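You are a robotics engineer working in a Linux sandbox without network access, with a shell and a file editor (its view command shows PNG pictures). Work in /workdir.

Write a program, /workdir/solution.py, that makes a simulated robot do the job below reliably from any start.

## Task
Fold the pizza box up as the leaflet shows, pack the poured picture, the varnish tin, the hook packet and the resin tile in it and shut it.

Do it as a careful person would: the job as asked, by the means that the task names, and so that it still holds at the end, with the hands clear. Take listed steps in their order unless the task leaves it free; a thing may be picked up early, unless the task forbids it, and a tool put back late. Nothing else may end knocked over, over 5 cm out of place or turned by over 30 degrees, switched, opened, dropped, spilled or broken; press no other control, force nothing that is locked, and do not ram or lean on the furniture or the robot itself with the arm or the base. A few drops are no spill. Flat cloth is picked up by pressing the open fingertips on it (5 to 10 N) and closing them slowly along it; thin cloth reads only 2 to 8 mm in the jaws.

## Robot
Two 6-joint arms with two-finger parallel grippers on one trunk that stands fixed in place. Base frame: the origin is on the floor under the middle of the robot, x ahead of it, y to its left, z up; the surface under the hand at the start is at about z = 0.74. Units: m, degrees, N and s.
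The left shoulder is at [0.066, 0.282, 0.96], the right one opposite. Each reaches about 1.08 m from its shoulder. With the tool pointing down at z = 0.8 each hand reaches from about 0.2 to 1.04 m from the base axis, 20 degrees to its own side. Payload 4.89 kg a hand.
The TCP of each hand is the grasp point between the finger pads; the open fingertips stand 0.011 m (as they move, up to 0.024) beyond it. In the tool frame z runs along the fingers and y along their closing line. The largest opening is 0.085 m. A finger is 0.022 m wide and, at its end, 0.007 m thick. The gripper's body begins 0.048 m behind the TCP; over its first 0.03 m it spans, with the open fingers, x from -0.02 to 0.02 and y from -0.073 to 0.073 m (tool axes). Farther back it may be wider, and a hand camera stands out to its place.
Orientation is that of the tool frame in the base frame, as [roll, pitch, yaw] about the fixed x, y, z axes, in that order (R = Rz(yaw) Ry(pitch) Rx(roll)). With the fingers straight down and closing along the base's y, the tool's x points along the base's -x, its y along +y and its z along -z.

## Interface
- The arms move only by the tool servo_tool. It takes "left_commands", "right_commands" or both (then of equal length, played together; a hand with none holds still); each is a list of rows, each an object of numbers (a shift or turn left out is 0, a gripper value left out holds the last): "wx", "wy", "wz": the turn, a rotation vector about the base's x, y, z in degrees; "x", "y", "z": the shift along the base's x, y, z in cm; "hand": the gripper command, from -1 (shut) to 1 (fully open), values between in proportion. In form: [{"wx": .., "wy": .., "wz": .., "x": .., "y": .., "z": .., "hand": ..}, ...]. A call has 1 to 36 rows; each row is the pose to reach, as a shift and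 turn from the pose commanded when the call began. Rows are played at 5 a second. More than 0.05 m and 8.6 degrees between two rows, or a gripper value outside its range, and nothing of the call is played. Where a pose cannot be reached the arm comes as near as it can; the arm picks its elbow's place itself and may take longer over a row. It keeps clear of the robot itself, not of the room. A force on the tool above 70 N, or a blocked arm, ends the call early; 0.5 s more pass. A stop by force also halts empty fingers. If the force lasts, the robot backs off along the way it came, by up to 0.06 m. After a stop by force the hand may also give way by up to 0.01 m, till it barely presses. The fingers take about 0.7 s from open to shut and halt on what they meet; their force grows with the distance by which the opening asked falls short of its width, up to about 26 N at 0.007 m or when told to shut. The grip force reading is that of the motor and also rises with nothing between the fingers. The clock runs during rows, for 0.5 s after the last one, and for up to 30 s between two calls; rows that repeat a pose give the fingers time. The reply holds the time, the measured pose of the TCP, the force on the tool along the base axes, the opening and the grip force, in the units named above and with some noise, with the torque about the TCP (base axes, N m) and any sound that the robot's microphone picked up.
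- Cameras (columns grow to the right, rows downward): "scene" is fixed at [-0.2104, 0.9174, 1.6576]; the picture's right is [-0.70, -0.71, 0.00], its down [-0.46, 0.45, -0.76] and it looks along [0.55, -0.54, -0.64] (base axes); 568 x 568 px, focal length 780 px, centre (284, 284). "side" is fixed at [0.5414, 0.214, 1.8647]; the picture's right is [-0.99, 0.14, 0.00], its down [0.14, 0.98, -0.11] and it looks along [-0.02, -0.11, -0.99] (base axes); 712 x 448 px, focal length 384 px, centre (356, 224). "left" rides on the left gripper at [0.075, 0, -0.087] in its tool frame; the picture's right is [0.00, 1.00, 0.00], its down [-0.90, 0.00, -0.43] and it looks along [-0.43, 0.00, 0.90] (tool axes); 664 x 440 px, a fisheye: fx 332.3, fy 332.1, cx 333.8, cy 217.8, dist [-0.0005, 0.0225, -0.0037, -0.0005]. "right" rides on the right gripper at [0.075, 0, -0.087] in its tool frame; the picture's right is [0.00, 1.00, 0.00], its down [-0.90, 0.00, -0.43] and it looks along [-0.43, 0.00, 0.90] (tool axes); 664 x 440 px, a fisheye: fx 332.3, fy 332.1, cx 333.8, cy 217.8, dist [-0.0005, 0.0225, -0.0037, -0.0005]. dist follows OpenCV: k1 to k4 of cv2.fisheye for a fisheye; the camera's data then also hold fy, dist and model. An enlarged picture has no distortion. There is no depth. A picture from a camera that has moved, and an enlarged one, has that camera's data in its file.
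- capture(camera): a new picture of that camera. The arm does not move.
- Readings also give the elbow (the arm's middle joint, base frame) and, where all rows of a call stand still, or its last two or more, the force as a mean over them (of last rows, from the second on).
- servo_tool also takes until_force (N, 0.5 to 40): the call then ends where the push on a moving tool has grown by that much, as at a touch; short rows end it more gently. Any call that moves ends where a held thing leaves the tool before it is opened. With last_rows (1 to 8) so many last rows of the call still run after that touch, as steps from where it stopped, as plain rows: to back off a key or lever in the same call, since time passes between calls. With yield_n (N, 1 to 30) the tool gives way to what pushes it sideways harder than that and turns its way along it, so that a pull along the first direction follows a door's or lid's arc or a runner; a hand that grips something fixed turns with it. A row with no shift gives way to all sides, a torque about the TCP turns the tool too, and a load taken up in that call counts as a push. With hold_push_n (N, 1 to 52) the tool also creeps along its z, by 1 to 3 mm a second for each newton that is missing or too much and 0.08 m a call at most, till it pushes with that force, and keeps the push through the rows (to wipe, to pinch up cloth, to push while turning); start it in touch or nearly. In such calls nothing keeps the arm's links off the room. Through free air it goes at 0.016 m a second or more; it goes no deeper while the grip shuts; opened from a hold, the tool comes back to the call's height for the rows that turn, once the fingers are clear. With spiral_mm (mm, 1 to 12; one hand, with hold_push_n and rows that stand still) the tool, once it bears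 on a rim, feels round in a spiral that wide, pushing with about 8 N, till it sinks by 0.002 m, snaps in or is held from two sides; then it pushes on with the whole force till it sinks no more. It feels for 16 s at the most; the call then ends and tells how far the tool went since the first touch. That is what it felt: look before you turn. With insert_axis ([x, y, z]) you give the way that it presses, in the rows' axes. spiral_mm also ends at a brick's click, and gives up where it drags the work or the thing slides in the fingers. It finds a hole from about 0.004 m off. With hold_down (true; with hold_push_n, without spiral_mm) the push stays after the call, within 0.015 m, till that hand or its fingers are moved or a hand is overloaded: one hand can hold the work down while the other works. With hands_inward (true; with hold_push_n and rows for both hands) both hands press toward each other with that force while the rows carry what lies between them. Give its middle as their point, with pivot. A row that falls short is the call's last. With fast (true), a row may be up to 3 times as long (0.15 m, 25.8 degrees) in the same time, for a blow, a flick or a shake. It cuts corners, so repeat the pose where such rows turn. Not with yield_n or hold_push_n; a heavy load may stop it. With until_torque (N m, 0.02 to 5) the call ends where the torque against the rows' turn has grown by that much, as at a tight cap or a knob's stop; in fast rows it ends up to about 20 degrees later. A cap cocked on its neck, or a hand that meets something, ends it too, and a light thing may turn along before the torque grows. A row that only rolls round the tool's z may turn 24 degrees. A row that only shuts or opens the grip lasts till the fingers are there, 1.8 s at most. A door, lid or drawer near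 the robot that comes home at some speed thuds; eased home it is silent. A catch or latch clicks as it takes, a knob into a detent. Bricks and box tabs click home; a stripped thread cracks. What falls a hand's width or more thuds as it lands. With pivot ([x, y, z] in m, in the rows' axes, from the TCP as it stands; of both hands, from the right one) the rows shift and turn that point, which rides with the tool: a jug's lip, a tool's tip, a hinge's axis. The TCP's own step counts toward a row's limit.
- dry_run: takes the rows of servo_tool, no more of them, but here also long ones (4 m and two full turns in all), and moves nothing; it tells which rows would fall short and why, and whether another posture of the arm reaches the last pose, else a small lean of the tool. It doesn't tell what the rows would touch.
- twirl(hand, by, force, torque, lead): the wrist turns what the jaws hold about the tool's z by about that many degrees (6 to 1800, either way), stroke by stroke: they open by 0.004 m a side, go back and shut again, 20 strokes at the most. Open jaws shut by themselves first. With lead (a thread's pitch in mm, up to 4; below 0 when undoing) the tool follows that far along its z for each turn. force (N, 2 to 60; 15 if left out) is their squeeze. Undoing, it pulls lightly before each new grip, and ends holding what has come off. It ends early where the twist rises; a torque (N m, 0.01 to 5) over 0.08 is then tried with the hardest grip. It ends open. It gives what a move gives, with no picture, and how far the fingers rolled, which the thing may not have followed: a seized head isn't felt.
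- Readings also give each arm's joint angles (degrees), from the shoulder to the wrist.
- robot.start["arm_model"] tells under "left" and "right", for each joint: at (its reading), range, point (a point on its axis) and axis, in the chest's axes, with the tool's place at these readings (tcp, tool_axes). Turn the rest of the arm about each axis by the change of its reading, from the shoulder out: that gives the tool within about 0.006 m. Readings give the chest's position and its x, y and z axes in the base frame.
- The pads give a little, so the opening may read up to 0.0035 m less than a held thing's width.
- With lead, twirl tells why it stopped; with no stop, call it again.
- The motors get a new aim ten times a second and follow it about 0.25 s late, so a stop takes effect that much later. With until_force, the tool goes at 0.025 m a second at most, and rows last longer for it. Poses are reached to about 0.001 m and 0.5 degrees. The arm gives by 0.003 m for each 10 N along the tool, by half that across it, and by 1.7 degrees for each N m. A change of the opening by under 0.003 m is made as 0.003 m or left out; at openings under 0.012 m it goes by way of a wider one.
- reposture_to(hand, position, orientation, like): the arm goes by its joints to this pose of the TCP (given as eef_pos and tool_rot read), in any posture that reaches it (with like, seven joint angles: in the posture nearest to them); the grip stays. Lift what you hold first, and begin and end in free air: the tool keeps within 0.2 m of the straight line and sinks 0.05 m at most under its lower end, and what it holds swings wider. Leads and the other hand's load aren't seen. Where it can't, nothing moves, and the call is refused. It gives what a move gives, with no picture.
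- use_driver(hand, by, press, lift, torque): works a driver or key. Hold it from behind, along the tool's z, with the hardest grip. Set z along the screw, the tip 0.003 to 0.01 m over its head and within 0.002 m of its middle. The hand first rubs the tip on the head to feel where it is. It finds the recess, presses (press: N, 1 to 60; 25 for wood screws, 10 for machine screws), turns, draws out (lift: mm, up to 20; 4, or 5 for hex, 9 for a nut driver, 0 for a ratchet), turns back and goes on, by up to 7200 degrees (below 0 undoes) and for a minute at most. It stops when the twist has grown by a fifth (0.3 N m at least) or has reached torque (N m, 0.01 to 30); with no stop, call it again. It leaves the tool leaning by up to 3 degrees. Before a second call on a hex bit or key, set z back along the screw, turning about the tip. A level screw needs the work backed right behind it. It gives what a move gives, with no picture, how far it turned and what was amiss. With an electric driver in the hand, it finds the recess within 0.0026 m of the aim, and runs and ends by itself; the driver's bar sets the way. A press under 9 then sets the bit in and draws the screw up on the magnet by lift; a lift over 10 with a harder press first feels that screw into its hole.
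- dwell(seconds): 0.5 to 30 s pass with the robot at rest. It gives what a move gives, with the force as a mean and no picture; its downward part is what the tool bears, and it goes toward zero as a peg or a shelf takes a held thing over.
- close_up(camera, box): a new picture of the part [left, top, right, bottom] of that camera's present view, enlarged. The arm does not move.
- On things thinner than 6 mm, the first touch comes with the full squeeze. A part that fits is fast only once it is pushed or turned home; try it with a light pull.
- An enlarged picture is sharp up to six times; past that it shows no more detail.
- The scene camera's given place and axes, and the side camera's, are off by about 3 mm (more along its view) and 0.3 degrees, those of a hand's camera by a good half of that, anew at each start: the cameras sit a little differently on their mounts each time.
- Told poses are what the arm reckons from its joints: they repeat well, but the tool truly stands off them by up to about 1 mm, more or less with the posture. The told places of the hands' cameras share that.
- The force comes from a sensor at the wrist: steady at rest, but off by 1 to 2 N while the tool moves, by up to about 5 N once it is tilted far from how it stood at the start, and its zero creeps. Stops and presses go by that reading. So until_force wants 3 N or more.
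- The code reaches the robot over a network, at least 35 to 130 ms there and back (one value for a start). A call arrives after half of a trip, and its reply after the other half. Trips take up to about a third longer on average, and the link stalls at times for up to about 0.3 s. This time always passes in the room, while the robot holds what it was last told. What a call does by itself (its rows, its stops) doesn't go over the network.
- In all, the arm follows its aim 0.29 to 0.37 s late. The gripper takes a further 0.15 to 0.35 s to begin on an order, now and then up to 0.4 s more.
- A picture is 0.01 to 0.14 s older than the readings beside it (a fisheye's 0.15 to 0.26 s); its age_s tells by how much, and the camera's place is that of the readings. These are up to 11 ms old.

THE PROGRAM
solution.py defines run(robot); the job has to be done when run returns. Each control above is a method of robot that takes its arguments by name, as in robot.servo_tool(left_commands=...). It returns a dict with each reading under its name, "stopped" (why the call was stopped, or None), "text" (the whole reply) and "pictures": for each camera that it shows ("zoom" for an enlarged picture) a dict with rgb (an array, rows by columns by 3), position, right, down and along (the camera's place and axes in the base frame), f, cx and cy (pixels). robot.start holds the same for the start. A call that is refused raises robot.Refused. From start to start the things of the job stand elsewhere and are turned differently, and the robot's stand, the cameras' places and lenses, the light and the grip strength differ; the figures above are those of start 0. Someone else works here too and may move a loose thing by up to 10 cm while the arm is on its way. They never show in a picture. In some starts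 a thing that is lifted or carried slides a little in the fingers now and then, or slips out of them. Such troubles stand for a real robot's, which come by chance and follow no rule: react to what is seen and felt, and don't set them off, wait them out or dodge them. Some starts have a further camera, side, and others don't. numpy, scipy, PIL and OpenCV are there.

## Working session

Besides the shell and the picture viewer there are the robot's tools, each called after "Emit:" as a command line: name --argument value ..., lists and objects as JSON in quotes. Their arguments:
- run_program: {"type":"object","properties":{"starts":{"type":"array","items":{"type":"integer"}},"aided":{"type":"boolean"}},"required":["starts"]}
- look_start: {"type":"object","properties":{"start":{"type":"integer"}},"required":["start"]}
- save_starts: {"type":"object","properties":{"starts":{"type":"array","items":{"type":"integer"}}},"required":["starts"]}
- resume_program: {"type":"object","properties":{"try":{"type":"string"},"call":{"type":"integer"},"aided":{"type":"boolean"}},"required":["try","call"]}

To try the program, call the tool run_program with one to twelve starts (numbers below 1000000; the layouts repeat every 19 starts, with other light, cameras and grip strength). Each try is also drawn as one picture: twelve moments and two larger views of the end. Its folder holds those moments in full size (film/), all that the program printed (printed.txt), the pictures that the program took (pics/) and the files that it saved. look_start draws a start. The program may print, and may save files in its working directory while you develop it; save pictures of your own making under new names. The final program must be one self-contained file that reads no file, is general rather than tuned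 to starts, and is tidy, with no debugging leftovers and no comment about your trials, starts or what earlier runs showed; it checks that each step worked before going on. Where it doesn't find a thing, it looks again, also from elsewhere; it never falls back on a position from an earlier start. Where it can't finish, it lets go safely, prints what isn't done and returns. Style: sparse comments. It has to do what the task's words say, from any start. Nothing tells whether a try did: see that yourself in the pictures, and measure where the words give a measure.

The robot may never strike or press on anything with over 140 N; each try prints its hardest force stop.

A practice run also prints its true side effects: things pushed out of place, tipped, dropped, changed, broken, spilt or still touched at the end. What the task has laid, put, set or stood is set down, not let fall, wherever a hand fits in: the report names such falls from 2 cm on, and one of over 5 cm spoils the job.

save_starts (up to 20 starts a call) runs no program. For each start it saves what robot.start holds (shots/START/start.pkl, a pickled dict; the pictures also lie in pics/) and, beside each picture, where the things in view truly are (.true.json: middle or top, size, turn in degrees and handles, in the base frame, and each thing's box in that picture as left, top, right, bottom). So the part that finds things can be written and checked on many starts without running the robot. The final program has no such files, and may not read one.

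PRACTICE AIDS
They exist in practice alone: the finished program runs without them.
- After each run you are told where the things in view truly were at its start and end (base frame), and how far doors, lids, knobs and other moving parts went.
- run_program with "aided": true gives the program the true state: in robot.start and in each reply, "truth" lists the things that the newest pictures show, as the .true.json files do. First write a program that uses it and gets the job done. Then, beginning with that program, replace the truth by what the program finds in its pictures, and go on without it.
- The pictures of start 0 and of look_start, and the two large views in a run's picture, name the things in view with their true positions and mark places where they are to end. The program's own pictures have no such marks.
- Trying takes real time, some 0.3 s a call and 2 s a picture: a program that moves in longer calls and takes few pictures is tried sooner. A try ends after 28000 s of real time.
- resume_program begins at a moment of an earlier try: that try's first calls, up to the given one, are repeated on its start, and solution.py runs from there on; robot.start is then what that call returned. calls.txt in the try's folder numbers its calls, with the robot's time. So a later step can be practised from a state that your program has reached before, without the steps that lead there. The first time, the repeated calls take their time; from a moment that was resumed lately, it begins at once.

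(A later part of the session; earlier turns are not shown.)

```bash
cd /workdir && cat src/see.py
```

```text
CARD = 0.003
ENDS = (-1, 1)


def mirrored(half):
    return list(half) + [(-u, v) for u, v in reversed(half)]


def blank():
    """The panels lying flat, by name: parent, a point of the crease, the way out from it, outline."""
    panels = {'base': (None, (0, 0), (0, 1), mirrored([(0.0915, -0.0965), (0.0915, 0.0965)]))}
    tabs = [(0.0883, -0.1513), (0.0853, -0.197), (0.068, -0.197), (0.065, -0.2), (0.035, -0.2), (0.032, -0.197)]
    for name, parent, half in (('front', 'base', [(0.092, -0.0965), (0.092, -0.1446)]),
                               ('top', 'front', [(0.0883, -0.1446), (0.0883, -0.1513)]), ('inner', 'top', tabs),
                               ('back', 'base', [(0.091, 0.0965), (0.091, 0.1446)]),
                               ('lid', 'back', [(0.087, 0.1446), (0.087, 0.3277)]),
                               ('flap', 'lid', [(0.081, 0.3277), (0.0695, 0.367)])):
        panels[name] = (parent, (0, half[0][1]), (0, np.sign(half[0][1])), mirrored(half))
    wing = [(0.087, 0.151), (0.094, 0.1525), (0.102, 0.158), (0.112, 0.168), (0.12, 0.18), (0.126, 0.194), (0.126, 0.3055), (0.087, 0.3205)]
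    for s in ENDS:
        turned = lambda outline: [(s * u, v) for u, v in outline]
        panels['side', s] = ('base', (s * 0.0915, 0), (s, 0), turned([(0.0915, -0.0932), (0.139, -0.0932), (0.139, 0.0932), (0.0915, 0.0932)]))
        for e, corner, end in ((-1, -0.134, -0.153), (1, 0.13, 0.148)):
            ear = [(0.094, e * 0.0932), (0.094, end), (0.1265, end), (0.137, corner), (0.137, e * 0.0932)]
            panels['ear', s, e] = (('side', s), (0, e * 0.0932), (0, e), turned(ear))
        panels['wing', s] = ('lid', (s * 0.087, 0), (s, 0), turned(wing))
    return panels


PANELS = blank()


def along(a, b, gap=0.005):
    """Points on the line from a to b, its direction and the normal to its right, for each point."""
    a, b = np.array(a, float), np.array(b, float)
    n = max(1, int(np.linalg.norm(b - a) / gap))
    t = unit(b - a)
    return [((*(a + (b - a) * (i + 0.5) / n), 0), (*t, 0), (t[1], -t[0], 0)) for i in range(n)]


def around(outline, gap=0.005):
    """The same for a closed outline, with the normals pointing outward."""
    outline = list(outline)
    if cv2.contourArea(np.float32(outline), True) < 0:
        outline.reverse()
    return np.array([q for a, b in zip(outline, outline[1:] + outline[:1]) for q in along(a, b, gap)])


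def cut_edges(name):
    q = around(PANELS[name][3])
    for child, (parent, point, way, _) in PANELS.items():
        if name in (child, parent):
            q = q[np.abs((q[:, 0, :2] - point) @ way) > 0.001]
    return q


CUTS = {name: cut_edges(name) for name in PANELS}
SLOTS = np.concatenate([around([(s * 0.032, -0.092), (s * 0.068, -0.092), (s * 0.068, -0.088), (s * 0.032, -0.088)], 0.0025) for s in ENDS])
CREST = np.array(along((-0.08, -0.1431), (0.08, -0.1431)) + along((0.08, -0.1528), (-0.08, -0.1528)))
COVER = around(mirrored([(0.088, 0.1436), (0.088, 0.3287)]))


def placed(box, angles):
    """Axes and origin of each panel's middle plane in the base frame."""
    out = {None: (np.column_stack([box.u, box.v, UP]), box.at(0, 0, CARD / 2))}
    for name, (parent, point, way, _) in PANELS.items():
        (R, o), a = out[parent], angles.get(name, 0)
        d, point = np.array([*way, 0.0]), np.array([*point, 0.0])
        turn = np.eye(3) + (cosd(a) - 1) * (np.outer(d, d) + np.outer(UP, UP)) + sind(a) * (np.outer(UP, d) - np.outer(d, UP))
        out[name] = (R @ turn, o + R @ (point - turn @ point))
    del out[None]
    return out


def locked(angles):
    return angles.get('inner') == 90


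def hull(p, R, g, own):
    """Balls that cover a gripper: their middles and radii."""
    y = g / 2
    balls = [(0, s * b, c, r) for s in ENDS for b, c, r in ((y + 0.004, tip_length(g) - 0.006, 0.014), (y + 0.008, -0.005, 0.017), (y + 0.016, -0.025, 0.02),
                                                            (0.6 * y + 0.026, -0.045, 0.022), (0.3 * y + 0.01, -0.05, 0.02), (0.04, -0.07, 0.024))]
    balls += [(0, 0, -0.095, 0.04)]
    if not own:
        balls += [(0.075, 0, -0.09, 0.04), (-0.04, 0, -0.09, 0.03)] + [(0, 0, -z, 0.055) for z in (0.13, 0.18, 0.23, 0.28)]
    balls = np.array(balls)
    return p + balls[:, :3] @ R.T, balls[:, 3]


class Shot:
    """A picture with its camera and the grippers that may be in its way."""

    def __init__(self, name, cam, hands):
        self.name, self.told, self.rgb = name, cam, cam['rgb']
        self.mount(np.zeros(6))
        self.balls = [hull(*pose, h == name) for h, pose in hands.items()]
        rgb = self.rgb.astype(np.float32)
        self.light = cv2.GaussianBlur(np.log(rgb @ np.float32([0, 0.3, 0.7]) + 12), (0, 0), 0.8)
        self.colour = cv2.GaussianBlur(np.log(rgb + 20), (0, 0), 0.8)
        hue = self.colour[..., ::2] - self.colour[..., 1:2]
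        self.exposed = (1.02 - cv2.GaussianBlur(np.float32(rgb[..., 1] > 246), (0, 0), 12))**2
        self.hue = hue - np.median(hue[rgb[..., 1] > np.median(rgb[..., 1]) * 0.8], 0)

    def mount(self, error):
        """Correct the camera's place by a shift and a turn in its own axes."""
        axes = np.column_stack([self.told[k] for k in ('right', 'down', 'along')])
        self.eye = np.asarray(self.told['position']) + axes @ error[:3]
        self.axes = axes @ Rot.from_rotvec(error[3:]).as_matrix()

    def project(self, P):
        cam = self.told
        x, y, z = np.moveaxis((P - self.eye) @ self.axes, -1, 0)
        if cam.get('model') == 'fisheye':
            r = np.maximum(np.hypot(x, y), 1e-9)
            t = np.arctan2(r, z)
            s = np.where(t < 1.2, t * np.polyval(list(cam['dist'])[::-1] + [1], t * t) / r, 1e4)
        else:
            s = 1 / np.maximum(z, 1e-4)
        return np.stack([cam['cx'] - 0.5 + cam['f'] * x * s, cam['cy'] - 0.5 + cam.get('fy', cam['f']) * y * s], -1)

    def sees(self, P):
        q, (h, w) = self.project(P), self.rgb.shape[:2]
        ok = (q > 4).all(-1) & (q[..., 0] < w - 5) & (q[..., 1] < h - 5)
        ray = P - self.eye
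        far = np.linalg.norm(ray, axis=-1)
        ray = ray / far[..., None]
        if self.told.get('model') == 'fisheye':
            ok &= ray @ self.axes[:, 2] > 0.47
        for middles, radii in self.balls:
            for c, r in zip(middles - self.eye, radii):
                t = ray @ c
                ok &= (c @ c - t * t > r * r) | (t < 0) | (t > far + r)
        return ok

    def sample(self, image, q):
        q = q.astype(np.float32)
        return cv2.remap(image, q[..., 0], q[..., 1], cv2.INTER_LINEAR, borderMode=cv2.BORDER_REPLICATE)

    def across(self, P, T, D):
        """Where edges lie in the picture, and their normals there, turned towards D."""
        q = self.project(P)
        t = self.project(P + T * 1e-4) - q
        n = t[:, ::-1] * [1, -1] / np.maximum(np.linalg.norm(t, axis=1, keepdims=True), 1e-9)
        return q, n * np.sign(((self.project(P + D * 1e-4) - q) * n).sum(1, keepdims=True) + 1e-12)

    def contrast(self, q, n, signed, reach, colour=False):
        """The fall of light across each edge, in steps of half a pixel out to reach on both sides."""
        steps = np.arange(-reach - 0.5, reach + 0.6, 0.5)[:, None]
        line = q[:, None] + n[:, None] * steps
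        beside = n[:, None, ::-1] * [1, -1]
        profile = np.mean([self.sample(self.colour if colour else self.light, line + beside * k) for k in (-3, -1.5, 0, 1.5, 3)], 0)
        fall = profile[:, :-2] - profile[:, 2:]
        if colour:
            return np.linalg.norm(fall, axis=-1)
        return np.where(signed[:, None], np.maximum(fall, 0), np.abs(fall))


def strength(contrast):
    return contrast**2 / (contrast**2 + 0.03**2)


def hidden(eye, P, places):
    """Which points lie behind a panel."""
    out = np.zeros(len(P), bool)
    for name, (R, o) in places.items():
        e, q = (eye - o) @ R, (P - o) @ R
        behind = q[:, 2] * np.sign(e[2]) < -CARD / 2 - 0.0008
        hit = e[:2] + (q[:, :2] - e[:2]) * (e[2] / np.where(behind, e[2] - q[:, 2], 1))[:, None]
        rim = BOUNDS[name]
        out |= behind & (hit @ rim[:, 2, :2].T < (rim[:, 0] * rim[:, 2]).sum(1) + 0.002).all(1)
    return out


BOUNDS = {name: around(cv2.convexHull(np.float32(p[3]))[:, 0], 1) for name, p in PANELS.items()}


class Edges:
    """The box's edges that a picture should show, kept in their panels' own axes."""

    def __init__(self, shot, box, angles, names=PANELS):
        places, parts = placed(box, angles), []
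        for name in names:
            R, o = places[name]
            eye = (shot.eye - o) @ R
            face = UP * np.sign(eye[2]) * CARD / 2
            p, t, m = CUTS[name].transpose(1, 0, 2)
            view = np.cross(eye - p, t)
            rim = (((eye - p) * m).sum(1) > 0.3 * np.linalg.norm(view, axis=1))
            dark = np.where(rim[:, None], -face * 1000, m)
            parts += [(name, p + face, t, dark, rim | (R[2, 2] > 0.95)), (name, (p - face)[rim], t[rim], -dark[rim], True)]
            if name == 'base' and not locked(angles):
                parts.append((name, SLOTS[:, 0] + face, SLOTS[:, 1], -SLOTS[:, 2], True))
            if name == 'top' and locked(angles):
                parts.append((name, CREST[:, 0] + face, CREST[:, 1], -CREST[:, 2], False))
            if name == 'lid' and eye[2] < 0 and angles.get('lid', 0) > 30:
                parts.append((name, COVER[:, 0] + face / 2, COVER[:, 1], COVER[:, 2], True))
        self.shot, self.names = shot, list(PANELS)
        self.panel = np.concatenate([np.full(len(q[1]), self.names.index(q[0])) for q in parts])
        self.local = np.concatenate([np.stack(q[1:4], 1) for q in parts])
        self.signed = np.concatenate([np.broadcast_to(q[4], len(q[1])) for q in parts])
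        P, T, _ = self.world(places)
        ray = (P - shot.eye) / np.linalg.norm(P - shot.eye, axis=1, keepdims=True)
        keep = shot.sees(P) & ~hidden(shot.eye, P, places) & (np.abs((ray * T).sum(1)) < 0.9)
        self.panel, self.local, self.signed = self.panel[keep], self.local[keep], self.signed[keep]
        self.q, self.n = shot.across(*self.world(places))

    def world(self, places):
        R, o = (np.array([places[name][k] for name in self.names])[self.panel] for k in (0, 1))
        P, T, D = np.einsum('nij,nkj->kni', R, self.local)
        return P + o, T, D

    def shift(self, places):
        return ((self.shot.project(self.world(places)[0]) - self.q) * self.n).sum(1)

    def contrast(self, reach):
        if not len(self.q):
            return np.zeros((0, int(4 * reach + 1)))
        return self.shot.contrast(self.q, self.n, self.signed, reach)


def peaks(contrast):
    """Offset in pixels and weight of the best edge on each profile."""
    i = np.clip(contrast.argmax(1), 1, contrast.shape[1] - 2)
    a, b, c = (contrast[np.arange(len(i)), i + k] for k in (-1, 0, 1))
    fine = np.clip((a - c) / np.minimum(2 * (a - 2 * b + c), -1e-9), -1, 1)
    return (i + fine - contrast.shape[1] // 2) / 2, strength(b) * (b >= np.maximum(a, c))


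def solve(J, offset, weight, x, spread):
    """A robust step that explains the offsets, with x held near zero by its spread."""
    step = np.zeros(len(x))
    for scale in (3, 1.5, 1, 1):
        w = 0.2 * weight / (1 + ((offset - J @ step) / scale)**2)**2
        step = np.linalg.solve(J.T @ (J * w[:, None]) + np.diag(spread**-2.0), J.T @ (w * offset) - x / spread**2)
    return step


def nudged(box, x):
    return Frame(box.o + [x[0], x[1], 0], box.yaw + x[2])


def agreement(shots, box, angles, names=PANELS):
    """How clearly each expected edge shows."""
    return np.concatenate([strength(Edges(s, box, angles, names).contrast(1).max(1)) for s in shots])


def clarity(shots, box, angles):
    """How well the edges along the box and those across it both agree with the pictures."""
    edges = [Edges(s, box, angles) for s in shots]
    shown = np.concatenate([strength(e.contrast(1).max(1)) for e in edges])
    lengthwise = np.concatenate([np.abs(e.world(placed(box, angles))[1] @ box.v) > 0.7 for e in edges])
    return min(shown[k].sum() / max(k.sum(), 30) for k in (lengthwise, ~lengthwise))


def slide(shots, box, angles, names):
    """The best place for the box within a finger's width or so."""
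    grid = np.mgrid[-0.015:0.015:21j, -0.015:0.015:21j, -5:5:15j].reshape(3, -1).T
    score = -20 * (grid**2 @ [1e3, 1e3, 0.004])
    for s in shots:
        edges = Edges(s, box, angles, names)
        if len(edges.q):
            J = np.array([edges.shift(placed(nudged(box, d), angles)) / d.max() for d in np.diag([1e-3, 1e-3, 0.1])])
            table = cv2.dilate(strength(edges.contrast(45)), np.ones((1, 5)))
            table[:, [0, -1]] = 0
            score += table[np.arange(len(table)), np.clip(np.rint(grid @ J * 2) + 90, 0, 180).astype(int)].sum(1)
    return nudged(box, grid[score.argmax()])


def borne(name):
    """A panel and all that hang on it."""
    return [name] + [n for child, p in PANELS.items() if p[0] == name for n in borne(child)]


def swing(shots, box, angles, name, low, high):
    """The angle at which a panel's edges show best."""
    tried = np.arange(low, high + 0.1, 1 if name in ('front', 'back', 'lid') else 2)
    return tried[np.argmax([(agreement(shots, box, {**angles, name: a}, borne(name)) - 0.4).sum() for a in tried])]


def refine(shots, box, angles, loose, mounts=None):
    """Fit the box's place and the loose angles; given mounts, fill in the hand cameras' errors too."""
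    spread = np.array([0.02, 0.02, 5] + [3] * len(loose) + ([0.0012, 0.0012, 0.003] + [0.0025] * 3) * 2 * (mounts is not None))

    def state(x):
        if mounts is not None:
            mounts.update(zip(HANDS, x[-12:].reshape(2, 6)))
            for s in shots:
                s.mount(mounts[s.name])
        return nudged(box, x), {**angles, **{n: angles.get(n, 0) + d for n, d in zip(loose, x[3:])}}
    x = np.zeros(len(spread))
    for reach in (8, 5) * (mounts is not None) + (5, 3.5, 2.5, 2):
        now = state(x)
        edges = [Edges(s, *now) for s in shots]
        offset, weight = peaks(np.concatenate([e.contrast(reach) for e in edges]))
        J = []
        for d in np.diag(spread * 0.01):
            places = placed(*state(x + d))
            J.append(np.concatenate([e.shift(places) for e in edges]) / d.max())
        x += solve(np.array(J).T, offset, weight, x, spread)
    return state(x)


class Plan:
    """The pictures laid out on a level plane, as a map with x down its rows."""

    def __init__(self, shots, low, high, border, z, cell):
        x, y = np.mgrid[low[0] - border:high[0] + border:cell, low[1] - border:high[1] + border:cell]
        self.points, self.cell = np.stack([x, y, np.full_like(x, z)], -1), cell
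        self.inside = np.uint8((x > low[0]) & (x < high[0]) & (y > low[1]) & (y < high[1]))
        self.views = []
        for s in shots:
            seen = cv2.erode(np.float32(s.sees(self.points[::3, ::3])), np.ones((2, 2)))
            q = s.project(self.points)
            detail = np.float32(s.told['f'] / 330 / np.linalg.norm(self.points - s.eye, axis=-1))
            self.views.append((s, q, cv2.resize(seen, x.shape[::-1]) * s.sample(s.exposed, q) * detail**3))

    def mean(self, read):
        total = sum(seen for _, _, seen in self.views) + 1e-3
        return sum(read(s, q) * (seen / total)[..., None] for s, q, seen in self.views)

    def edges(self, colour=False):
        """The direction in which the light falls, and the same without its sign."""
        def read(s, q):
            image = np.atleast_3d(cv2.GaussianBlur(s.sample(s.colour if colour else s.light, q), (0, 0), 0.7))
            g = -(np.gradient(image, axis=0) + 1j * np.gradient(image, axis=1))
            square = (g * g).sum(-1)
            g, square = g[..., 0] / np.sqrt(np.abs(square) + 0.03**2), square / (np.abs(square) + (0.06 if colour else 0.03)**2)
            return np.float32(np.stack([g.real, g.imag, square.real, square.imag], -1))
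        return cv2.GaussianBlur(self.mean(read), (0, 0), 0.8)

    def match(self, field, points, values):
        """For every cell, the summed product of the values with the field at the points' offsets."""
        cells = np.rint(points / self.cell).astype(int)
        r = np.abs(cells).max(0)
        stamp = np.zeros((*(2 * r + 1), field.shape[2]), np.float32)
        np.add.at(stamp, tuple((cells + r).T), values)
        return cv2.matchTemplate(cv2.copyMakeBorder(field, r[0], r[0], r[1], r[1], cv2.BORDER_CONSTANT), stamp, cv2.TM_CCORR)


def edge_values(normals, signed):
    n = normals[:, 0] + 1j * normals[:, 1]
    n /= np.abs(n)
    return np.column_stack([n.real * signed, n.imag * signed, (n * n).real * ~signed, (n * n).imag * ~signed])


def search_box(shots, low, high, table, angles, yaws):
    """The likeliest place of the box, from its level edges on the table and at the height of its walls."""
    levels = [(z, Plan(shots, low, high, 0.39, table + z, 0.003)) for z in (CARD, 0.048)]
    fields = [plan.edges() for _, plan in levels]
    best = (-np.inf, None)
    for yaw in yaws:
        parts = []
        for name, (R, o) in placed(Frame([0, 0, 0], yaw), angles).items():
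            q = {'base': SLOTS * [[1], [1], [-1]], 'top': CREST}.get(name, CUTS[name])
            if len(q) and (name != 'base' or not locked(angles)) and (name != 'top' or locked(angles)):
                P, T, M = (q @ R.T).transpose(1, 0, 2)
                flat = R[2, 2] > 0.95 and name != 'top'
                values = edge_values(M if flat else np.cross(T, UP) + 1e-9, np.full(len(q), flat))
                parts.append(np.column_stack([P + o, values])[np.abs(T[:, 2]) < 0.2])
        parts, score = np.concatenate(parts), 0
        for (z, plan), field in zip(levels, fields):
            on = parts[np.abs(parts[:, 2] - z) < 0.005]
            if len(on):
                score = score + plan.match(field, on[:, :2], on[:, 3:])
        score = score * plan.inside
        if score.max() > best[0]:
            best = (score.max(), Frame([*plan.points.reshape(-1, 3)[score.argmax(), :2], table], yaw))
    return best[1]


def fit_box(shots, box, angles, swings):
    """Place and angles of the box near an estimate; swings gives a range for each panel that has been moved."""
    moved = {n for name in swings for n in borne(name)}
    box, angles = slide(shots, box, angles, [n for n in PANELS if n not in moved]), dict(angles)
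    for name, (low, high) in swings.items():
        angles[name] = swing(shots, box, angles, name, low, high)
    fast = ('front', 'top', 'inner', ('side', -1), ('side', 1)) if locked(angles) else ()
    return refine(shots, box, angles, [n for n in angles if n not in fast])


ROUNDING = {'picture': 0.0013, 'tin': 0.0025, 'hooks': 0.0003, 'tile': 0.0015}


def ramp(x, low, high):
    return np.clip((x - low) / (high - low), 0, 1)


def tint(name, hue):
    """How well a hue (red and blue, each against green) suits a thing."""
    red, blue = hue[..., :1], hue[..., 1:]
    orange = ramp(red, 0.03, 0.12) * ramp(-blue, 0.15, 0.35)
    return {'picture': 1.5 * ramp(red, 0.03, 0.12) * ramp(blue - 0.6 * red, 0.02, 0.12) + 0.6 * orange, 'tile': orange, 'hooks': ramp(-red, 0.1, 0.25) * ramp(-blue, -0.35, -0.2),
            'tin': ramp(-blue, 0.05, 0.25) * ramp(-red, -0.12, -0.04), 'tape': ramp(red, 0.1, 0.25) * ramp(blue, 0.05, 0.15)}[name]


def find_edge(shots, table):
    """How far ahead the table's front edge lies, by the pink tape along it."""
    plan = Plan(shots, (0.25, -0.55), (0.75, 0.55), 0, table, 0.002)
    tape = plan.mean(lambda s, q: tint('tape', s.sample(s.hue, q)))[..., 0].mean(1)
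    i = tape.argmax()
    return plan.points[i + np.argmax(tape[i:] < tape[i] / 2), 0, 0] - 0.013 if tape[i] > 0.25 else None


def shape(name, grow=0.0):
    a, b = SIZES[name][0] / 2 + grow, SIZES[name][1] / 2 + grow
    return [tuple(level(t)[:2] * a) for t in range(0, 360, 10)] if name == 'tin' else [(a, b), (-a, b), (-a, -b), (a, -b)]


def shaped(name, p, yaw):
    return p + np.array(shape(name)) @ rot(UP, yaw).T[:2]


def search_item(shots, name, low, high, floor, taken=()):
    """The likeliest place, heading and score of a thing that lies flat, outside the taken areas."""
    plan = Plan(shots, low, high, 0.08, floor + SIZES[name][2], 0.002)
    tinted = np.max([tint(name, s.sample(s.hue, q)) * (seen[..., None] > 0) for s, q, seen in plan.views], 0)
    field = np.dstack([plan.edges(True)[..., 2:], np.float32(tinted)])
    for area in taken:
        cv2.fillConvexPoly(plan.inside, cv2.convexHull(np.int32((area - plan.points[0, 0])[:, :2] / plan.cell)[:, ::-1]), 0)
    rim, ring = around(shape(name, -ROUNDING[name]), 0.002), around(shape(name, 0.012), 0.002)[:, 0]
    face = np.concatenate([around(shape(name, -d), 0.003)[:, 0] for d in (0.004, 0.009, 0.015)])
    paint = 2 * np.sign(face[:, 1]) if name == 'hooks' else np.ones(len(face))
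    best = (-np.inf,)
    for yaw in range(0, {'tin': 1, 'tile': 90, 'picture': 180, 'hooks': 360}[name], 3 if name == 'picture' else 6):
        R = rot(UP, yaw).T
        values = np.zeros((len(rim) + len(face) + len(ring), 3))
        values[:len(rim), :2] = edge_values(rim[:, 2] @ R, np.zeros(len(rim), bool))[:, 2:] / len(rim)
        values[len(rim):, 2] = np.r_[paint * 0.4 / len(face), np.full(len(ring), -0.4 / len(ring))]
        score = plan.match(field, (np.concatenate([rim[:, 0], face, ring]) @ R)[:, :2], values) * plan.inside
        if score.max() > best[0]:
            best = (score.max(), np.r_[plan.points.reshape(-1, 3)[score.argmax(), :2], floor], yaw)
    return best[1], best[2], best[0]


def fit_item(shot, name, p, yaw):
    """Place and heading of a thing from the rim of its top, and how much of that rim shows."""
    rim = around(shape(name, -ROUNDING[name]), 0.003)
    spread, x = np.array([0.01, 0.01, 0.01 if name == 'tin' else 10]), np.zeros(3)

    def world(x):
        P, T, M = (rim @ rot(UP, yaw + x[2]).T).transpose(1, 0, 2)
        return np.array([P + p + [x[0], x[1], SIZES[name][2]], T, M])
    for reach in (7, 4, 2.5, 2):
        keep = shot.sees(world(x)[0])
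        if keep.sum() < 12:
            return p, yaw, 0
        q, n = shot.across(*world(x)[:, keep])
        offset, weight = peaks(shot.contrast(q, n, None, reach, True))
        J = np.array([((shot.project(world(x + d)[0, keep]) - q) * n).sum(1) / d.max() for d in np.diag(spread * 0.01)])
        x += solve(J.T, offset, weight, x, spread)
    return p + [x[0], x[1], 0], yaw + x[2], (weight * (np.abs(offset) < 1.5)).sum() / max(keep.sum(), 0.7 * len(rim))
```

```bash
cd /workdir && cat src/bench.py
```

```text
CLEAR = 0.52
OUTLINES = {name: around(panel[3], 0.01)[:, 0] for name, panel in PANELS.items()}


class Bench(Arms):
    """What is known of the table, the box and the things, and the moves that all steps share.

    F is the hand at the front wall's end of the box, L the hand at the lid's end."""

    def __init__(self, robot):
        super().__init__(robot)
        self.table, self.edge, self.box = 0.74, np.inf, None
        self.angles, self.items = {}, {}
        self.mounts = {h: np.zeros(6) for h in HANDS}

    u = property(lambda self: self.box.u)
    v = property(lambda self: self.box.v)
    F = property(lambda self: 'left' if self.v[1] < 0 else 'right')
    L = property(lambda self: other(self.F))

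    def at(self, u, v, z=0.0):
        return self.box.at(u, v, z)

    def own(self, h):
        return -self.v if h == self.F else self.v

    def in_tray(self, p):
        return locked(self.angles) and np.abs(self.box.local(p)[:2]).max() < 0.095

    def adopt(self, box, angles):
        """Take a new state of the box over; what lies in it has gone along."""
        for name, (p, yaw) in self.items.items():
            if self.in_tray(p):
                self.items[name] = (box.at(*self.box.local(p)), yaw + box.yaw - self.box.yaw)
        self.box, self.angles = box, angles

    def card(self):
        """Points on the outlines of all panels."""
        if self.box is None:
            return np.zeros((0, 3))
        return np.concatenate([OUTLINES[name] @ R.T + o for name, (R, o) in placed(self.box, self.angles).items()])

    def height(self, a, b):
        """The top of the card near the line from a to b."""
        card, d = self.card(), (b - a)[:2]
        q = card[:, :2] - a[:2]
        t = np.clip(q @ d / max(d @ d, 1e-9), 0, 1)
        return card[np.linalg.norm(q - np.outer(t, d), axis=1) < 0.09, 2].max(initial=self.table)

    def way(self, h, pose, z):
        """Up, over and down, in front of the leaflet, with the camera swinging past the robot's side of the wrist."""
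        R, points = self.R[h], np.array([self.p[h], self.p[h], pose[0], pose[0]])
        if np.linalg.norm((points[0] - points[3])[:2]) > 0.05 or angle_between(R, pose[1]) > 30:
            points[1:3, 0] = np.minimum(points[1:3, 0], self.edge + 0.28)
        top = max([self.table + z] + [self.height(a, b) + 0.05 for a, b in zip(points, points[1:])])
        points[:, 2] = np.maximum(points[:, 2], top)
        a, b, c, d = points
        turns = [wrap(heading(r[:, 0]) - inward(h, q)) for q, r in ((b, R), (c, pose[1]))]
        half = tool(R[:, 2] + pose[1][:, 2], level(inward(h, (b + c) / 2) + np.mean(turns)))
        return [(a,), (b,), ((b + c) / 2, half), (c, *pose[1:]), (d,), pose]

    def go(self, poses, z=0.12, rest=1, slack=0.004):
        self.move({h: self.way(h, pose, z) for h, pose in poses.items()}, rest=rest, slack=1)
        astray = {h: pose for h, pose in poses.items() if np.linalg.norm(self.pos(h) - pose[0]) > 0.0012}
        if astray:
            self.sync(*astray)
            self.move(astray, rest=rest + 1, slack=slack)

    def rise(self, h, z=0.12, **options):
        if self.p[h][2] < self.table + z:
            self.move({h: (np.r_[self.p[h][:2], self.table + z],)}, **options)

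    def release(self, h):
        """Lift a hand off what it presses on."""
        if self.pos(h)[2] < self.table + 0.11:
            self.sync(h)
            self.rise(h, rest=2, slack=1)
            self.sync(h)

    def back_off(self, *hands):
        for h in hands * 2:
            with suppress(Snag):
                self.sync(h)
                if self.width(h) > self.g[h] + 0.002:
                    self.grip(h, min(self.width(h) + 0.045, OPEN))
                self.release(h)

    def park(self, h):
        pose = tips(np.array([self.edge + 0.12, 0.4 * side_of(h), self.table + 0.25]), BACK, OPEN)
        if np.linalg.norm(self.p[h] - pose[0]) > 0.01:
            self.go({h: pose}, slack=0.05)

    def until(self, done, act, failure):
        """Repeat an act, which is told how often it has been tried, till it has worked."""
        for attempt in range(4):
            if done():
                return
            try:
                act(attempt)
            except Snag:
                self.back_off(*HANDS)
        if not done():
            raise Failed(failure)

    # Looking

    def shots(self, *hands):
        poses = {h: (self.pos(h), self.ori(h), self.width(h)) for h in HANDS}
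        shots = [Shot(h, self.robot.capture(camera=h)['pictures'][h], poses) for h in hands]
        for s in shots:
            s.mount(self.mounts[s.name])
        return shots

    def look(self, poses):
        self.go(poses, rest=2, slack=1)
        return self.shots(*HANDS)

    def overview(self, x, y=0.27, z=0.33):
        return self.look({h: tips(np.array([x, y * side_of(h), self.table + z]), BACK, OPEN) for h in HANDS})

    def track(self, shots, moved=None):
        """Update the box from pictures; moved gives the lowest, likeliest and highest angle of the panels just worked on."""
        moved = moved or {}
        guess = {**self.angles, **{name: a[1] for name, a in moved.items()}}
        swings = {name: a[::2] for name, a in moved.items()}
        fit = fit_box(shots, self.box, guess, swings)
        if clarity(shots, *fit) < CLEAR:
            found = search_box(shots, self.box.o - 0.15, self.box.o + 0.15, self.table, guess, self.box.yaw + np.arange(-45, 46, 3))
            fit = fit_box(shots, found, guess, swings)
        if clarity(shots, *fit) < CLEAR:
            return False
        self.adopt(*fit)
        return True

    def confirm(self, shots, angles, swings, name):
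        """Take these angles over if the pictures bear them out, above all at the named panel."""
        fit = fit_box(shots, self.box, {**self.angles, **angles}, swings)
        shown = agreement(shots, *fit, [name])
        if clarity(shots, *fit) < CLEAR or shown.sum() < 0.8 * max(len(shown), 30):
            return False
        self.adopt(*fit)
        return True

    def locate(self, shots, moved=None):
        """Track the box, looking again from higher up if need be."""
        others = [(0.1, 0.17, 0.22), (0.18, 0.24, 0.3)]
        while not self.track(shots, moved):
            if not others:
                raise Failed('the box cannot be made out')
            for h in HANDS:
                self.release(h)
            x, y, z = others.pop(0)
            shots = self.overview(self.edge + x, y, z)

    def above(self, h, v, z=0.13, cam=None):
        return {h: tips(self.at(0, v, z), self.own(h) if cam is None else cam, OPEN)}

    def over_blank(self, turn=0):
        return self.look({h: tips(self.at(-0.015, v, 0.14), rot(UP, turn) @ -self.u, OPEN) for h, v in ((self.F, -0.06), (self.L, 0.24))})

    def others(self, name, margin=0.0):
        return [footprint(n, *q, margin) for n, q in self.items.items() if n != name]

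    def find(self, name, shots=None):
        """Search the whole table for a thing, and check a doubtful find from nearer by."""
        shots = shots or self.overview(self.edge + 0.1) + self.overview(self.edge + 0.27)
        taken = self.others(name, 0.015)
        for _ in range(4):
            p, yaw, score = search_item(shots, name, (self.edge, -0.63), (self.edge + 0.55, 0.63), self.table, taken)
            sure, h = score > 0.75, 'left' if p[1] > 0 else 'right'
            for cam in (BACK, level(90 * side_of(h))):
                if not sure:
                    q = np.array([min(p[0], self.edge + 0.24), p[1], self.table + 0.18])
                    self.go({h: (q, tool(p - q - UP * 0.15, cam), OPEN)}, z=0.18, rest=2, slack=1)
                    near = search_item(self.shots(h), name, p - 0.04, p + 0.04, self.table)
                    if near[2] > 0.6:
                        p, yaw, sure = *near[:2], True
            if sure:
                self.items[name] = (p, yaw)
                return
            taken.append(footprint(name, p, yaw))
        raise Failed(f'the {NAMES[name]} cannot be found')

    def see_item(self, h, name):
        """Update a thing from a close picture. It may lie on the table, in the box or on another thing."""
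        shots, p = self.shots(h), self.items[name][0]
        floor = self.table + CARD * self.in_tray(p)
        for z in (floor, floor + 0.017):
            q, yaw, score = search_item(shots, name, p - 0.12, p + 0.12, z)
            q, yaw, shown = fit_item(shots[0], name, q, yaw)
            if score > 0.55 and shown > 0.45 and (z == floor or any(overlap(footprint(name, q, yaw), a) for a in self.others(name))):
                self.items[name] = (q, yaw)
                return True
        return False

    def survey(self):
        shots = []
        for x in (0.5, 0.62, 0.4):
            shots += self.overview(x)
            edge = find_edge(shots, self.table)
            if edge is not None:
                break
        else:
            raise Failed("the table's edge cannot be found")
        self.edge = edge
        for x, y, z in ((0.27, 0.27, 0.33), (0.15, 0.15, 0.3), (0.2, 0.35, 0.4)):
            shots += self.overview(edge + x, y, z)
            found = search_box(shots, (edge, -0.35), (edge + 0.4, 0.35), self.table, {}, range(0, 360, 3))
            box, _ = fit_box(shots, found, {}, {})
            if clarity(shots, box, {}) > 0.42:
                break
        else:
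            raise Failed('the box cannot be found')
        self.box, self.items = box, {}
        for name in ('picture', 'hooks', 'tile', 'tin'):
            self.find(name, shots)

    def calibrate(self):
        """Feel how high the table is, and learn from the flat blank how the cameras sit."""
        h, pose = self.F, lambda z: tips(self.at(0, 0, z), -self.u, 0.0)
        for _ in range(3):
            self.go({h: pose(0.025)})
            if self.move({h: pose(-0.025)}, step=0.003, until_force=5):
                self.table = self.box.o[2] = self.pos(h)[2] - tip_length(0) - CARD + 0.0005
            self.release(h)
            shots = self.over_blank(-80) + self.over_blank(0) + self.over_blank(80)
            self.box, _ = refine(shots, slide(shots, self.box, {}, PANELS), {}, [], self.mounts)
            if min(clarity(shots[:2], self.box, {}), clarity(shots[-2:], self.box, {})) > CLEAR:
                return
            self.survey()
        raise Failed('the blank cannot be measured')
```

```bash
cd /workdir && sed -n 1,300p src/job.py
```

```text
SPAN = {name: size[name != 'hooks'] for name, size in SIZES.items()}


class Handling(Bench):
    """Picking things up and setting them down."""

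    def opening(self, name):
        return min(SPAN[name] + (0.012 if self.in_tray(self.items[name][0]) else 0.024), OPEN)

    def grasp_heading(self, h, name):
        """Where the camera points: clear of the neighbours and the leaflet, and easy on the wrist."""
        p, yaw = self.items[name]
        turns = {'picture': (0, 180), 'hooks': (90, 270), 'tile': range(0, 360, 90), 'tin': range(0, 360, 15)}[name]
        card = self.card()
        rims = [around(a[:, :2])[:, 0] + UP * (a[0, 2] + 0.015) for a in self.others(name)]
        obstacles = np.concatenate(rims + [card[card[:, 2] > self.table + 0.01]])

        def cost(a):
            middles, radii = hull(*tips(p + UP * 0.003, level(a), self.opening(name)), False)
            gap = (np.linalg.norm(obstacles[:, None] - middles, axis=-1) - radii).min()
            twist = abs(wrap(a - inward(h, p)))
            c = twist + 1000 * (twist > 160) + 4e4 * max(0.005 - gap, 0)
            if p[0] > self.edge + 0.3:
                c += 150 * (abs(cosd(a)) + (sind(a) * p[1] < 0) * abs(sind(a)))
            return c
        return level(min((yaw + t for t in turns), key=cost))

    def hover(self, h, name, z):
        p = self.items[name][0]
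        z = max(z, self.height(p, p) + 0.015 - p[2])
        self.go({h: tips(p + UP * z, self.grasp_heading(h, name), OPEN)}, z=0.1, rest=2, slack=0.03)
        return self.see_item(h, name)

    def gripping(self, h, name):
        return abs(self.width(h) - SPAN[name]) < 0.0055

    def pick(self, h, name):
        """Close in on a thing till it is seen lying still under the hand, then grasp it."""
        low = False
        for _ in range(7):
            p = self.items[name][0]
            seen = self.hover(h, name, 0.04 if low else 0.11)
            if not seen and not low:
                self.find(name)
                return False
            if seen and low and np.linalg.norm(self.items[name][0] - p) < 0.008:
                break
            low = seen
        else:
            return False
        p, cam, g = self.items[name][0], self.grasp_heading(h, name), self.opening(name)
        grasp = tips(p + UP * 0.003, cam, SPAN[name])[0]
        over = grasp + UP * 0.025 if not self.in_tray(p) else np.r_[grasp[:2], self.p[h][2]]
        self.move({h: (over, tool(-UP, cam), g)}, rest=2)
        if not self.move({h: (grasp,)}, step=0.005, until_force=8):
            self.grip(h, SPAN[name] - 0.008)
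            self.move({h: ()}, rest=1)
            if self.gripping(h, name):
                return True
            self.grip(h, g)
        self.rise(h)
        return False

    def carry(self, h, name, route):
        """Keep low, except over the box."""
        for p, cam in route:
            z = max(self.table + 0.062, self.height(p, p) + 0.05)
            self.move({h: self.way(h, (np.r_[p[:2], z], tool(-UP, cam)), 0.062)}, step=0.03, carrying=True, slack=0.02)
        self.move({h: ()}, rest=2, carrying=True, slack=0.02)

    def set_down(self, h, name, spot, cam):
        if not self.gripping(h, name):
            raise Snag('dropped')
        p, R, _ = tips(spot - UP * 0.002, cam, SPAN[name])
        self.move({h: (np.r_[p[:2], self.p[h][2]], R)}, rest=1, carrying=True)
        self.move({h: (p,)}, step=0.003, until_force=4, carrying=True)
        if self.pos(h)[2] > p[2] + 0.018:
            raise Snag('something is in the way')
        self.grip(h, SPAN[name] + 0.007)
        self.items[name] = (spot, heading(cam) + 90 * (name == 'hooks'))
        self.rise(h, 0.07, step=0.015)

    def give_up(self, h, name, origin):
        """Take a thing that is still held back to where it lay, or else lower it on the spot."""
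        held = lambda: self.gripping(h, name) and self.g[h] < SPAN[name]
        if held():
            with suppress(Snag):
                self.carry(h, name, [origin])
                return self.set_down(h, name, *origin)
        self.items[name] = (np.r_[self.pos(h)[:2], self.table], self.items[name][1])
        if held():
            self.move({h: (self.items[name][0] + UP * 0.02,)}, step=0.003, until_force=4, slack=1)
            self.grip(h, SPAN[name] + 0.007)

    def transfer(self, name, deliver):
        """Pick a thing up, deliver it and see where it is. True if it was set down as meant."""
        h = 'left' if self.items[name][0][1] > 0 else 'right'
        self.park(other(h))
        if not self.pick(h, name):
            return False
        origin, delivered = (self.items[name][0], self.R[h][:, 0]), True
        try:
            deliver(h, name)
        except Snag:
            delivered = False
            self.give_up(h, name, origin)
        p = self.items[name][0]
        self.go({h: tips(np.r_[p[:2], max(self.table + 0.11, self.height(p, p) + 0.03)], self.R[h][:, 0], OPEN)}, rest=2, slack=1)
        if not self.see_item(h, name):
            self.find(name)
        return delivered


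WALL = 0.0511
INSET = 0.071
# For a table edge this far ahead, the least and the most y of the base at which both arms reach all creases
REACH = ((0.38, 0.43, 0.48, 0.53, 0.58), (0.11, 0.065, -0.015, -0.015, 0.015), (0.12, 0.135, 0.135, 0.095, 0.035))
HULL = mirrored([(0.0853, -0.2), (0.139, -0.153), (0.139, 0.148), (0.126, 0.3055), (0.0695, 0.367)])
SPOTS = {'picture': (0.0, 0.051), 'tin': (-0.052, -0.024), 'hooks': (0.001, -0.019), 'tile': (0.053, -0.024)}
STANDING = dict.fromkeys(['front', 'top', 'inner', ('side', -1), ('side', 1), ('ear', -1, -1), ('ear', 1, -1)], 90)


class Job(Handling):
    curled = False

    def angle(self, name):
        return self.angles.get(name, 0)

    # Laying the blank square at the table's edge, so that its near flaps overhang

    def work_frame(self):
        side = side_of(self.F)
        low, high = (np.interp(self.edge, REACH[0], y) for y in REACH[1:])
        return Frame([self.edge + INSET, np.clip(self.box.o[1] * side, low, high) * side, self.table], -90 * side)

    def notches(self):
        return {self.F: (0.0983, -0.166), self.L: (0.0895, 0.34)}

    def offsets(self):
        return {h: self.at(0, v)[0] - self.edge - INSET for h, (_, v) in self.notches().items()}

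    def laid_out(self, slack=0.0):
        off = self.offsets()
        overhangs = off[self.F] < 0.005 or self.angle('front') > 25
        return overhangs and max(map(abs, off.values())) < 0.009 + slack and abs(self.work_frame().o[1] - self.box.o[1]) < 0.012 + slack

    def work_area(self):
        goal = self.work_frame()
        swept = [self.box.toward(goal, t).at(u * 1.15, v + np.sign(v) * 0.02) for t in np.linspace(0, 1, 5) for u, v in HULL]
        return [np.array(swept), np.array([goal.at(u, v) for u in (-0.14, 0.195) for v in (-0.24, 0.41)])]

    def in_the_way(self):
        return [name for name, q in self.items.items() if not self.in_tray(q[0]) and any(overlap(footprint(name, *q), a) for a in self.work_area())]

    def put_aside(self, h, name):
        p, yaw = self.items[name][0], 90 * (name == 'hooks')
        spots = [np.array([self.edge + x, y * side_of(h), self.table]) for x in np.arange(0.1, 0.33, 0.02) for y in np.arange(0.3, 0.56, 0.02)]
        for gap in (0.025, 0.005):
            taken = self.work_area() + self.others(name, gap)
            free = [q for q in spots if not any(overlap(footprint(name, q, yaw, 0.02), a) for a in taken)]
            if free:
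                spot = min(free, key=lambda q: np.linalg.norm(q - p))
                self.carry(h, name, [(spot, BACK)])
                return self.set_down(h, name, spot, BACK)
        raise Snag('no free place')

    def nudge(self, h, by):
        """Push one end of the blank away from the edge."""
        u, v = (-0.1365, 0.25) if h == self.L else (-0.15, -0.07)
        P = lambda gap, z: tips(self.at(u - gap, v, z), -self.u, 0.0)
        self.go({h: P(0.012, 0.02)})
        self.move({h: [P(0.012, -0.006), P(by, -0.006), P(by + 0.005, -0.006)]}, step=0.01)

    def draw(self):
        """Pull the blank along by a fingertip in a notch at each end of its far side."""
        goal, notches = self.work_frame(), self.notches()
        P = lambda h, box, gap, z: tips(box.at(notches[h][0] + gap, notches[h][1], z), -box.u, 0.0)
        self.go({h: P(h, self.box, 0.006, 0.012) for h in HANDS})
        self.move({h: P(h, self.box, 0.006, -0.002) for h in HANDS}, step=0.003, rest=2)
        self.move({h: [P(h, self.box.toward(goal, t), 0, -0.002) for t in np.linspace(0, 1, 6)] for h in HANDS}, step=0.012, rest=2)
        self.move({h: P(h, goal, 0.004, 0.01) for h in HANDS})
        self.box = goal

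    def make_room(self):
        for _ in range(3):
            for name in self.in_the_way():
                self.until(lambda: name not in self.in_the_way(), lambda _: self.transfer(name, self.put_aside), f'the {NAMES[name]} stays in the way')

    def recheck(self):
        """Something may have been moved into the way."""
        for h in HANDS:
            self.release(h)
        shots = self.overview(self.edge + 0.1) + self.overview(self.edge + 0.27)
        for name in SIZES:
            self.find(name, shots)
        self.make_room()

    def lay_out(self):
        def shift(_):
            if self.in_the_way():
                self.make_room()
                self.locate(self.over_blank())
            off = self.offsets()
            short = [h for h in HANDS if off[h] + 0.25 * off[other(h)] < -0.005 and off[h] < 0]
            try:
                if short:
                    h = min(short, key=off.get)
                    self.nudge(h, 0.75 * off[h])
                else:
                    self.draw()
            except Snag:
                self.back_off(*HANDS)
            self.locate(self.over_blank())
        self.until(self.laid_out, shift, "the blank does not come to the table's edge")
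        self.make_room()

    def put_back(self):
        """Bring a box that has shifted back to its place, by a wall if one stands."""
        if self.angle(('side', -1)) < 70:
            return self.lay_out()
        self.make_room()
        self.park(self.L)
        h, goal = self.F, self.work_frame()
        P = lambda box, z, g: tips(box.at(0, -0.093, z), -box.u, g) if locked(self.angles) else tips(box.at(-0.0915, -0.02, z), -box.v, g)
        self.go({h: P(self.box, 0.024, 0.045)})
        self.grip(h, 0.0)
        self.move({h: [P(self.box.toward(goal, t), 0.024, 0.0) for t in np.linspace(0, 1, 4)]}, step=0.012, turn=3, rest=2)
        self.adopt(goal, self.angles)
        self.grip(h, 0.03)
        self.locate(self.look(self.above(h, -0.03, 0.15)))

    # Folding: one hand presses the box down while the other works on it

    def hold(self, h, u, v, force):
        cam, push = self.own(h), dict(hold_push_n=force, hold_down=True)
        self.go({h: tips(self.at(u, v, 0.009), cam, 0.0)})
        self.move({h: tips(self.at(u, v), cam, 0.0)}, step=0.003)
        self.move({h: ()}, rest=4, **push)
        self.move({h: (self.p[h] + self.force(h) * [1, 1, 0] / 4000,)}, rest=2, **push)

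    def secure(self, h, view, u, v, force):
        holder = other(h)

        def held():
            return np.linalg.norm((self.pos(holder) - self.at(u, v))[:2]) < 0.015 and self.force(holder)[2] > 0.6 * force

        def take_hold(_):
            for k in HANDS:
                self.release(k)
            if not self.laid_out(0.014):
                self.put_back()
            self.go(self.above(h, *view), slack=1)
            self.hold(holder, u, v, force)
            self.locate(self.shots(*HANDS))
        self.until(lambda: held() and self.laid_out(0.014), take_hold, 'the box cannot be held down')

    def fold(self, name, least, h, view, hold, act, moved):
        """Work on a panel till it is seen to stay at the least angle."""
        def attempt(n):
            if n == 2:
                self.recheck()
            self.secure(h, view, *hold)
            try:
                act(n)
            except Snag:
                self.back_off(h)
            self.locate(self.look(self.above(h, *view)), moved)
        self.until(lambda: self.angle(name) >= least, attempt, 'a fold does not stay')

    def pry(self, h, hinge, out, r, cam, load):
        """Push the card's edge towards its crease and carry it up by friction."""
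        P = lambda s, z: pad(hinge + out * s + UP * z, out, 5, cam, 0.04)
        self.go({h: P(r + 0.007, 0.008)}, z=0.09)
        arc = [P((r - load) * cosd(t), (r - load) * sind(t)) for t in np.linspace(0, 40, 12)]
        self.move({h: [P(r + 0.007, -0.0035), P(r - load, -0.0035), P(r - load, -0.0035)] + arc}, step=0.004, rest=1)
        self.move({h: [P(r * cosd(40) + 0.012, r * sind(40)), P(r + 0.014, 0.012)]}, step=0.02)

    def crease(self, h, name, along_crease, r, over, attempt):
        """Raise a flap and fold it past its place, since it springs back."""
        _, point, way, _ = PANELS[name]
        out = self.u * way[0] + self.v * way[1]
        hinge = self.at(*point) + (self.v if way[0] else self.u) * along_crease
        cam = self.own(h) if way[0] else -self.u
        P = lambda s, z, lean, g=0.04: pad(hinge + out * s + UP * z, out, lean, cam, g)
        if (hinge + out * (r - 0.01))[0] < self.edge - 0.008:
            self.go({h: P(r + 0.006, 0.012, 20, 0.06)}, z=0.1, slack=0.008)
            grip = r - 0.004 - 0.001 * attempt
            start = [P(r + 0.006, -0.011, 20, 0.06)] + [P(grip * cosd(t) - 0.004, grip * sind(t) - 0.011, 20, 0.06) for t in range(0, 41, 5)]
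        else:
            self.pry(h, hinge - cam * 0.03 * abs(way[0]), out, r, cam, 0.009 + 0.002 * attempt)
            start = [P(r + 0.012, 0, 15), P(r - 0.006, 0, 15), P(0.6 * r, 0.005, 26)]
        self.move({h: start + [P(0.45 * r, 0.45 * r, 22)]}, step=0.005, rest=1)
        rho = r - 0.008
        Q = lambda t: P(rho * cosd(t) + CARD / 2 * sind(t), CARD / 2 + rho * sind(t) - CARD / 2 * cosd(t), np.interp(t, [70, 110], [20, 6]))
        self.move({h: [Q(t) for t in np.linspace(70, over, 11)]}, rest=2)
        self.wait(7)
        self.move({h: [Q(t) for t in np.linspace(over - 15, over * 0.46, 6)]}, rest=1)
```

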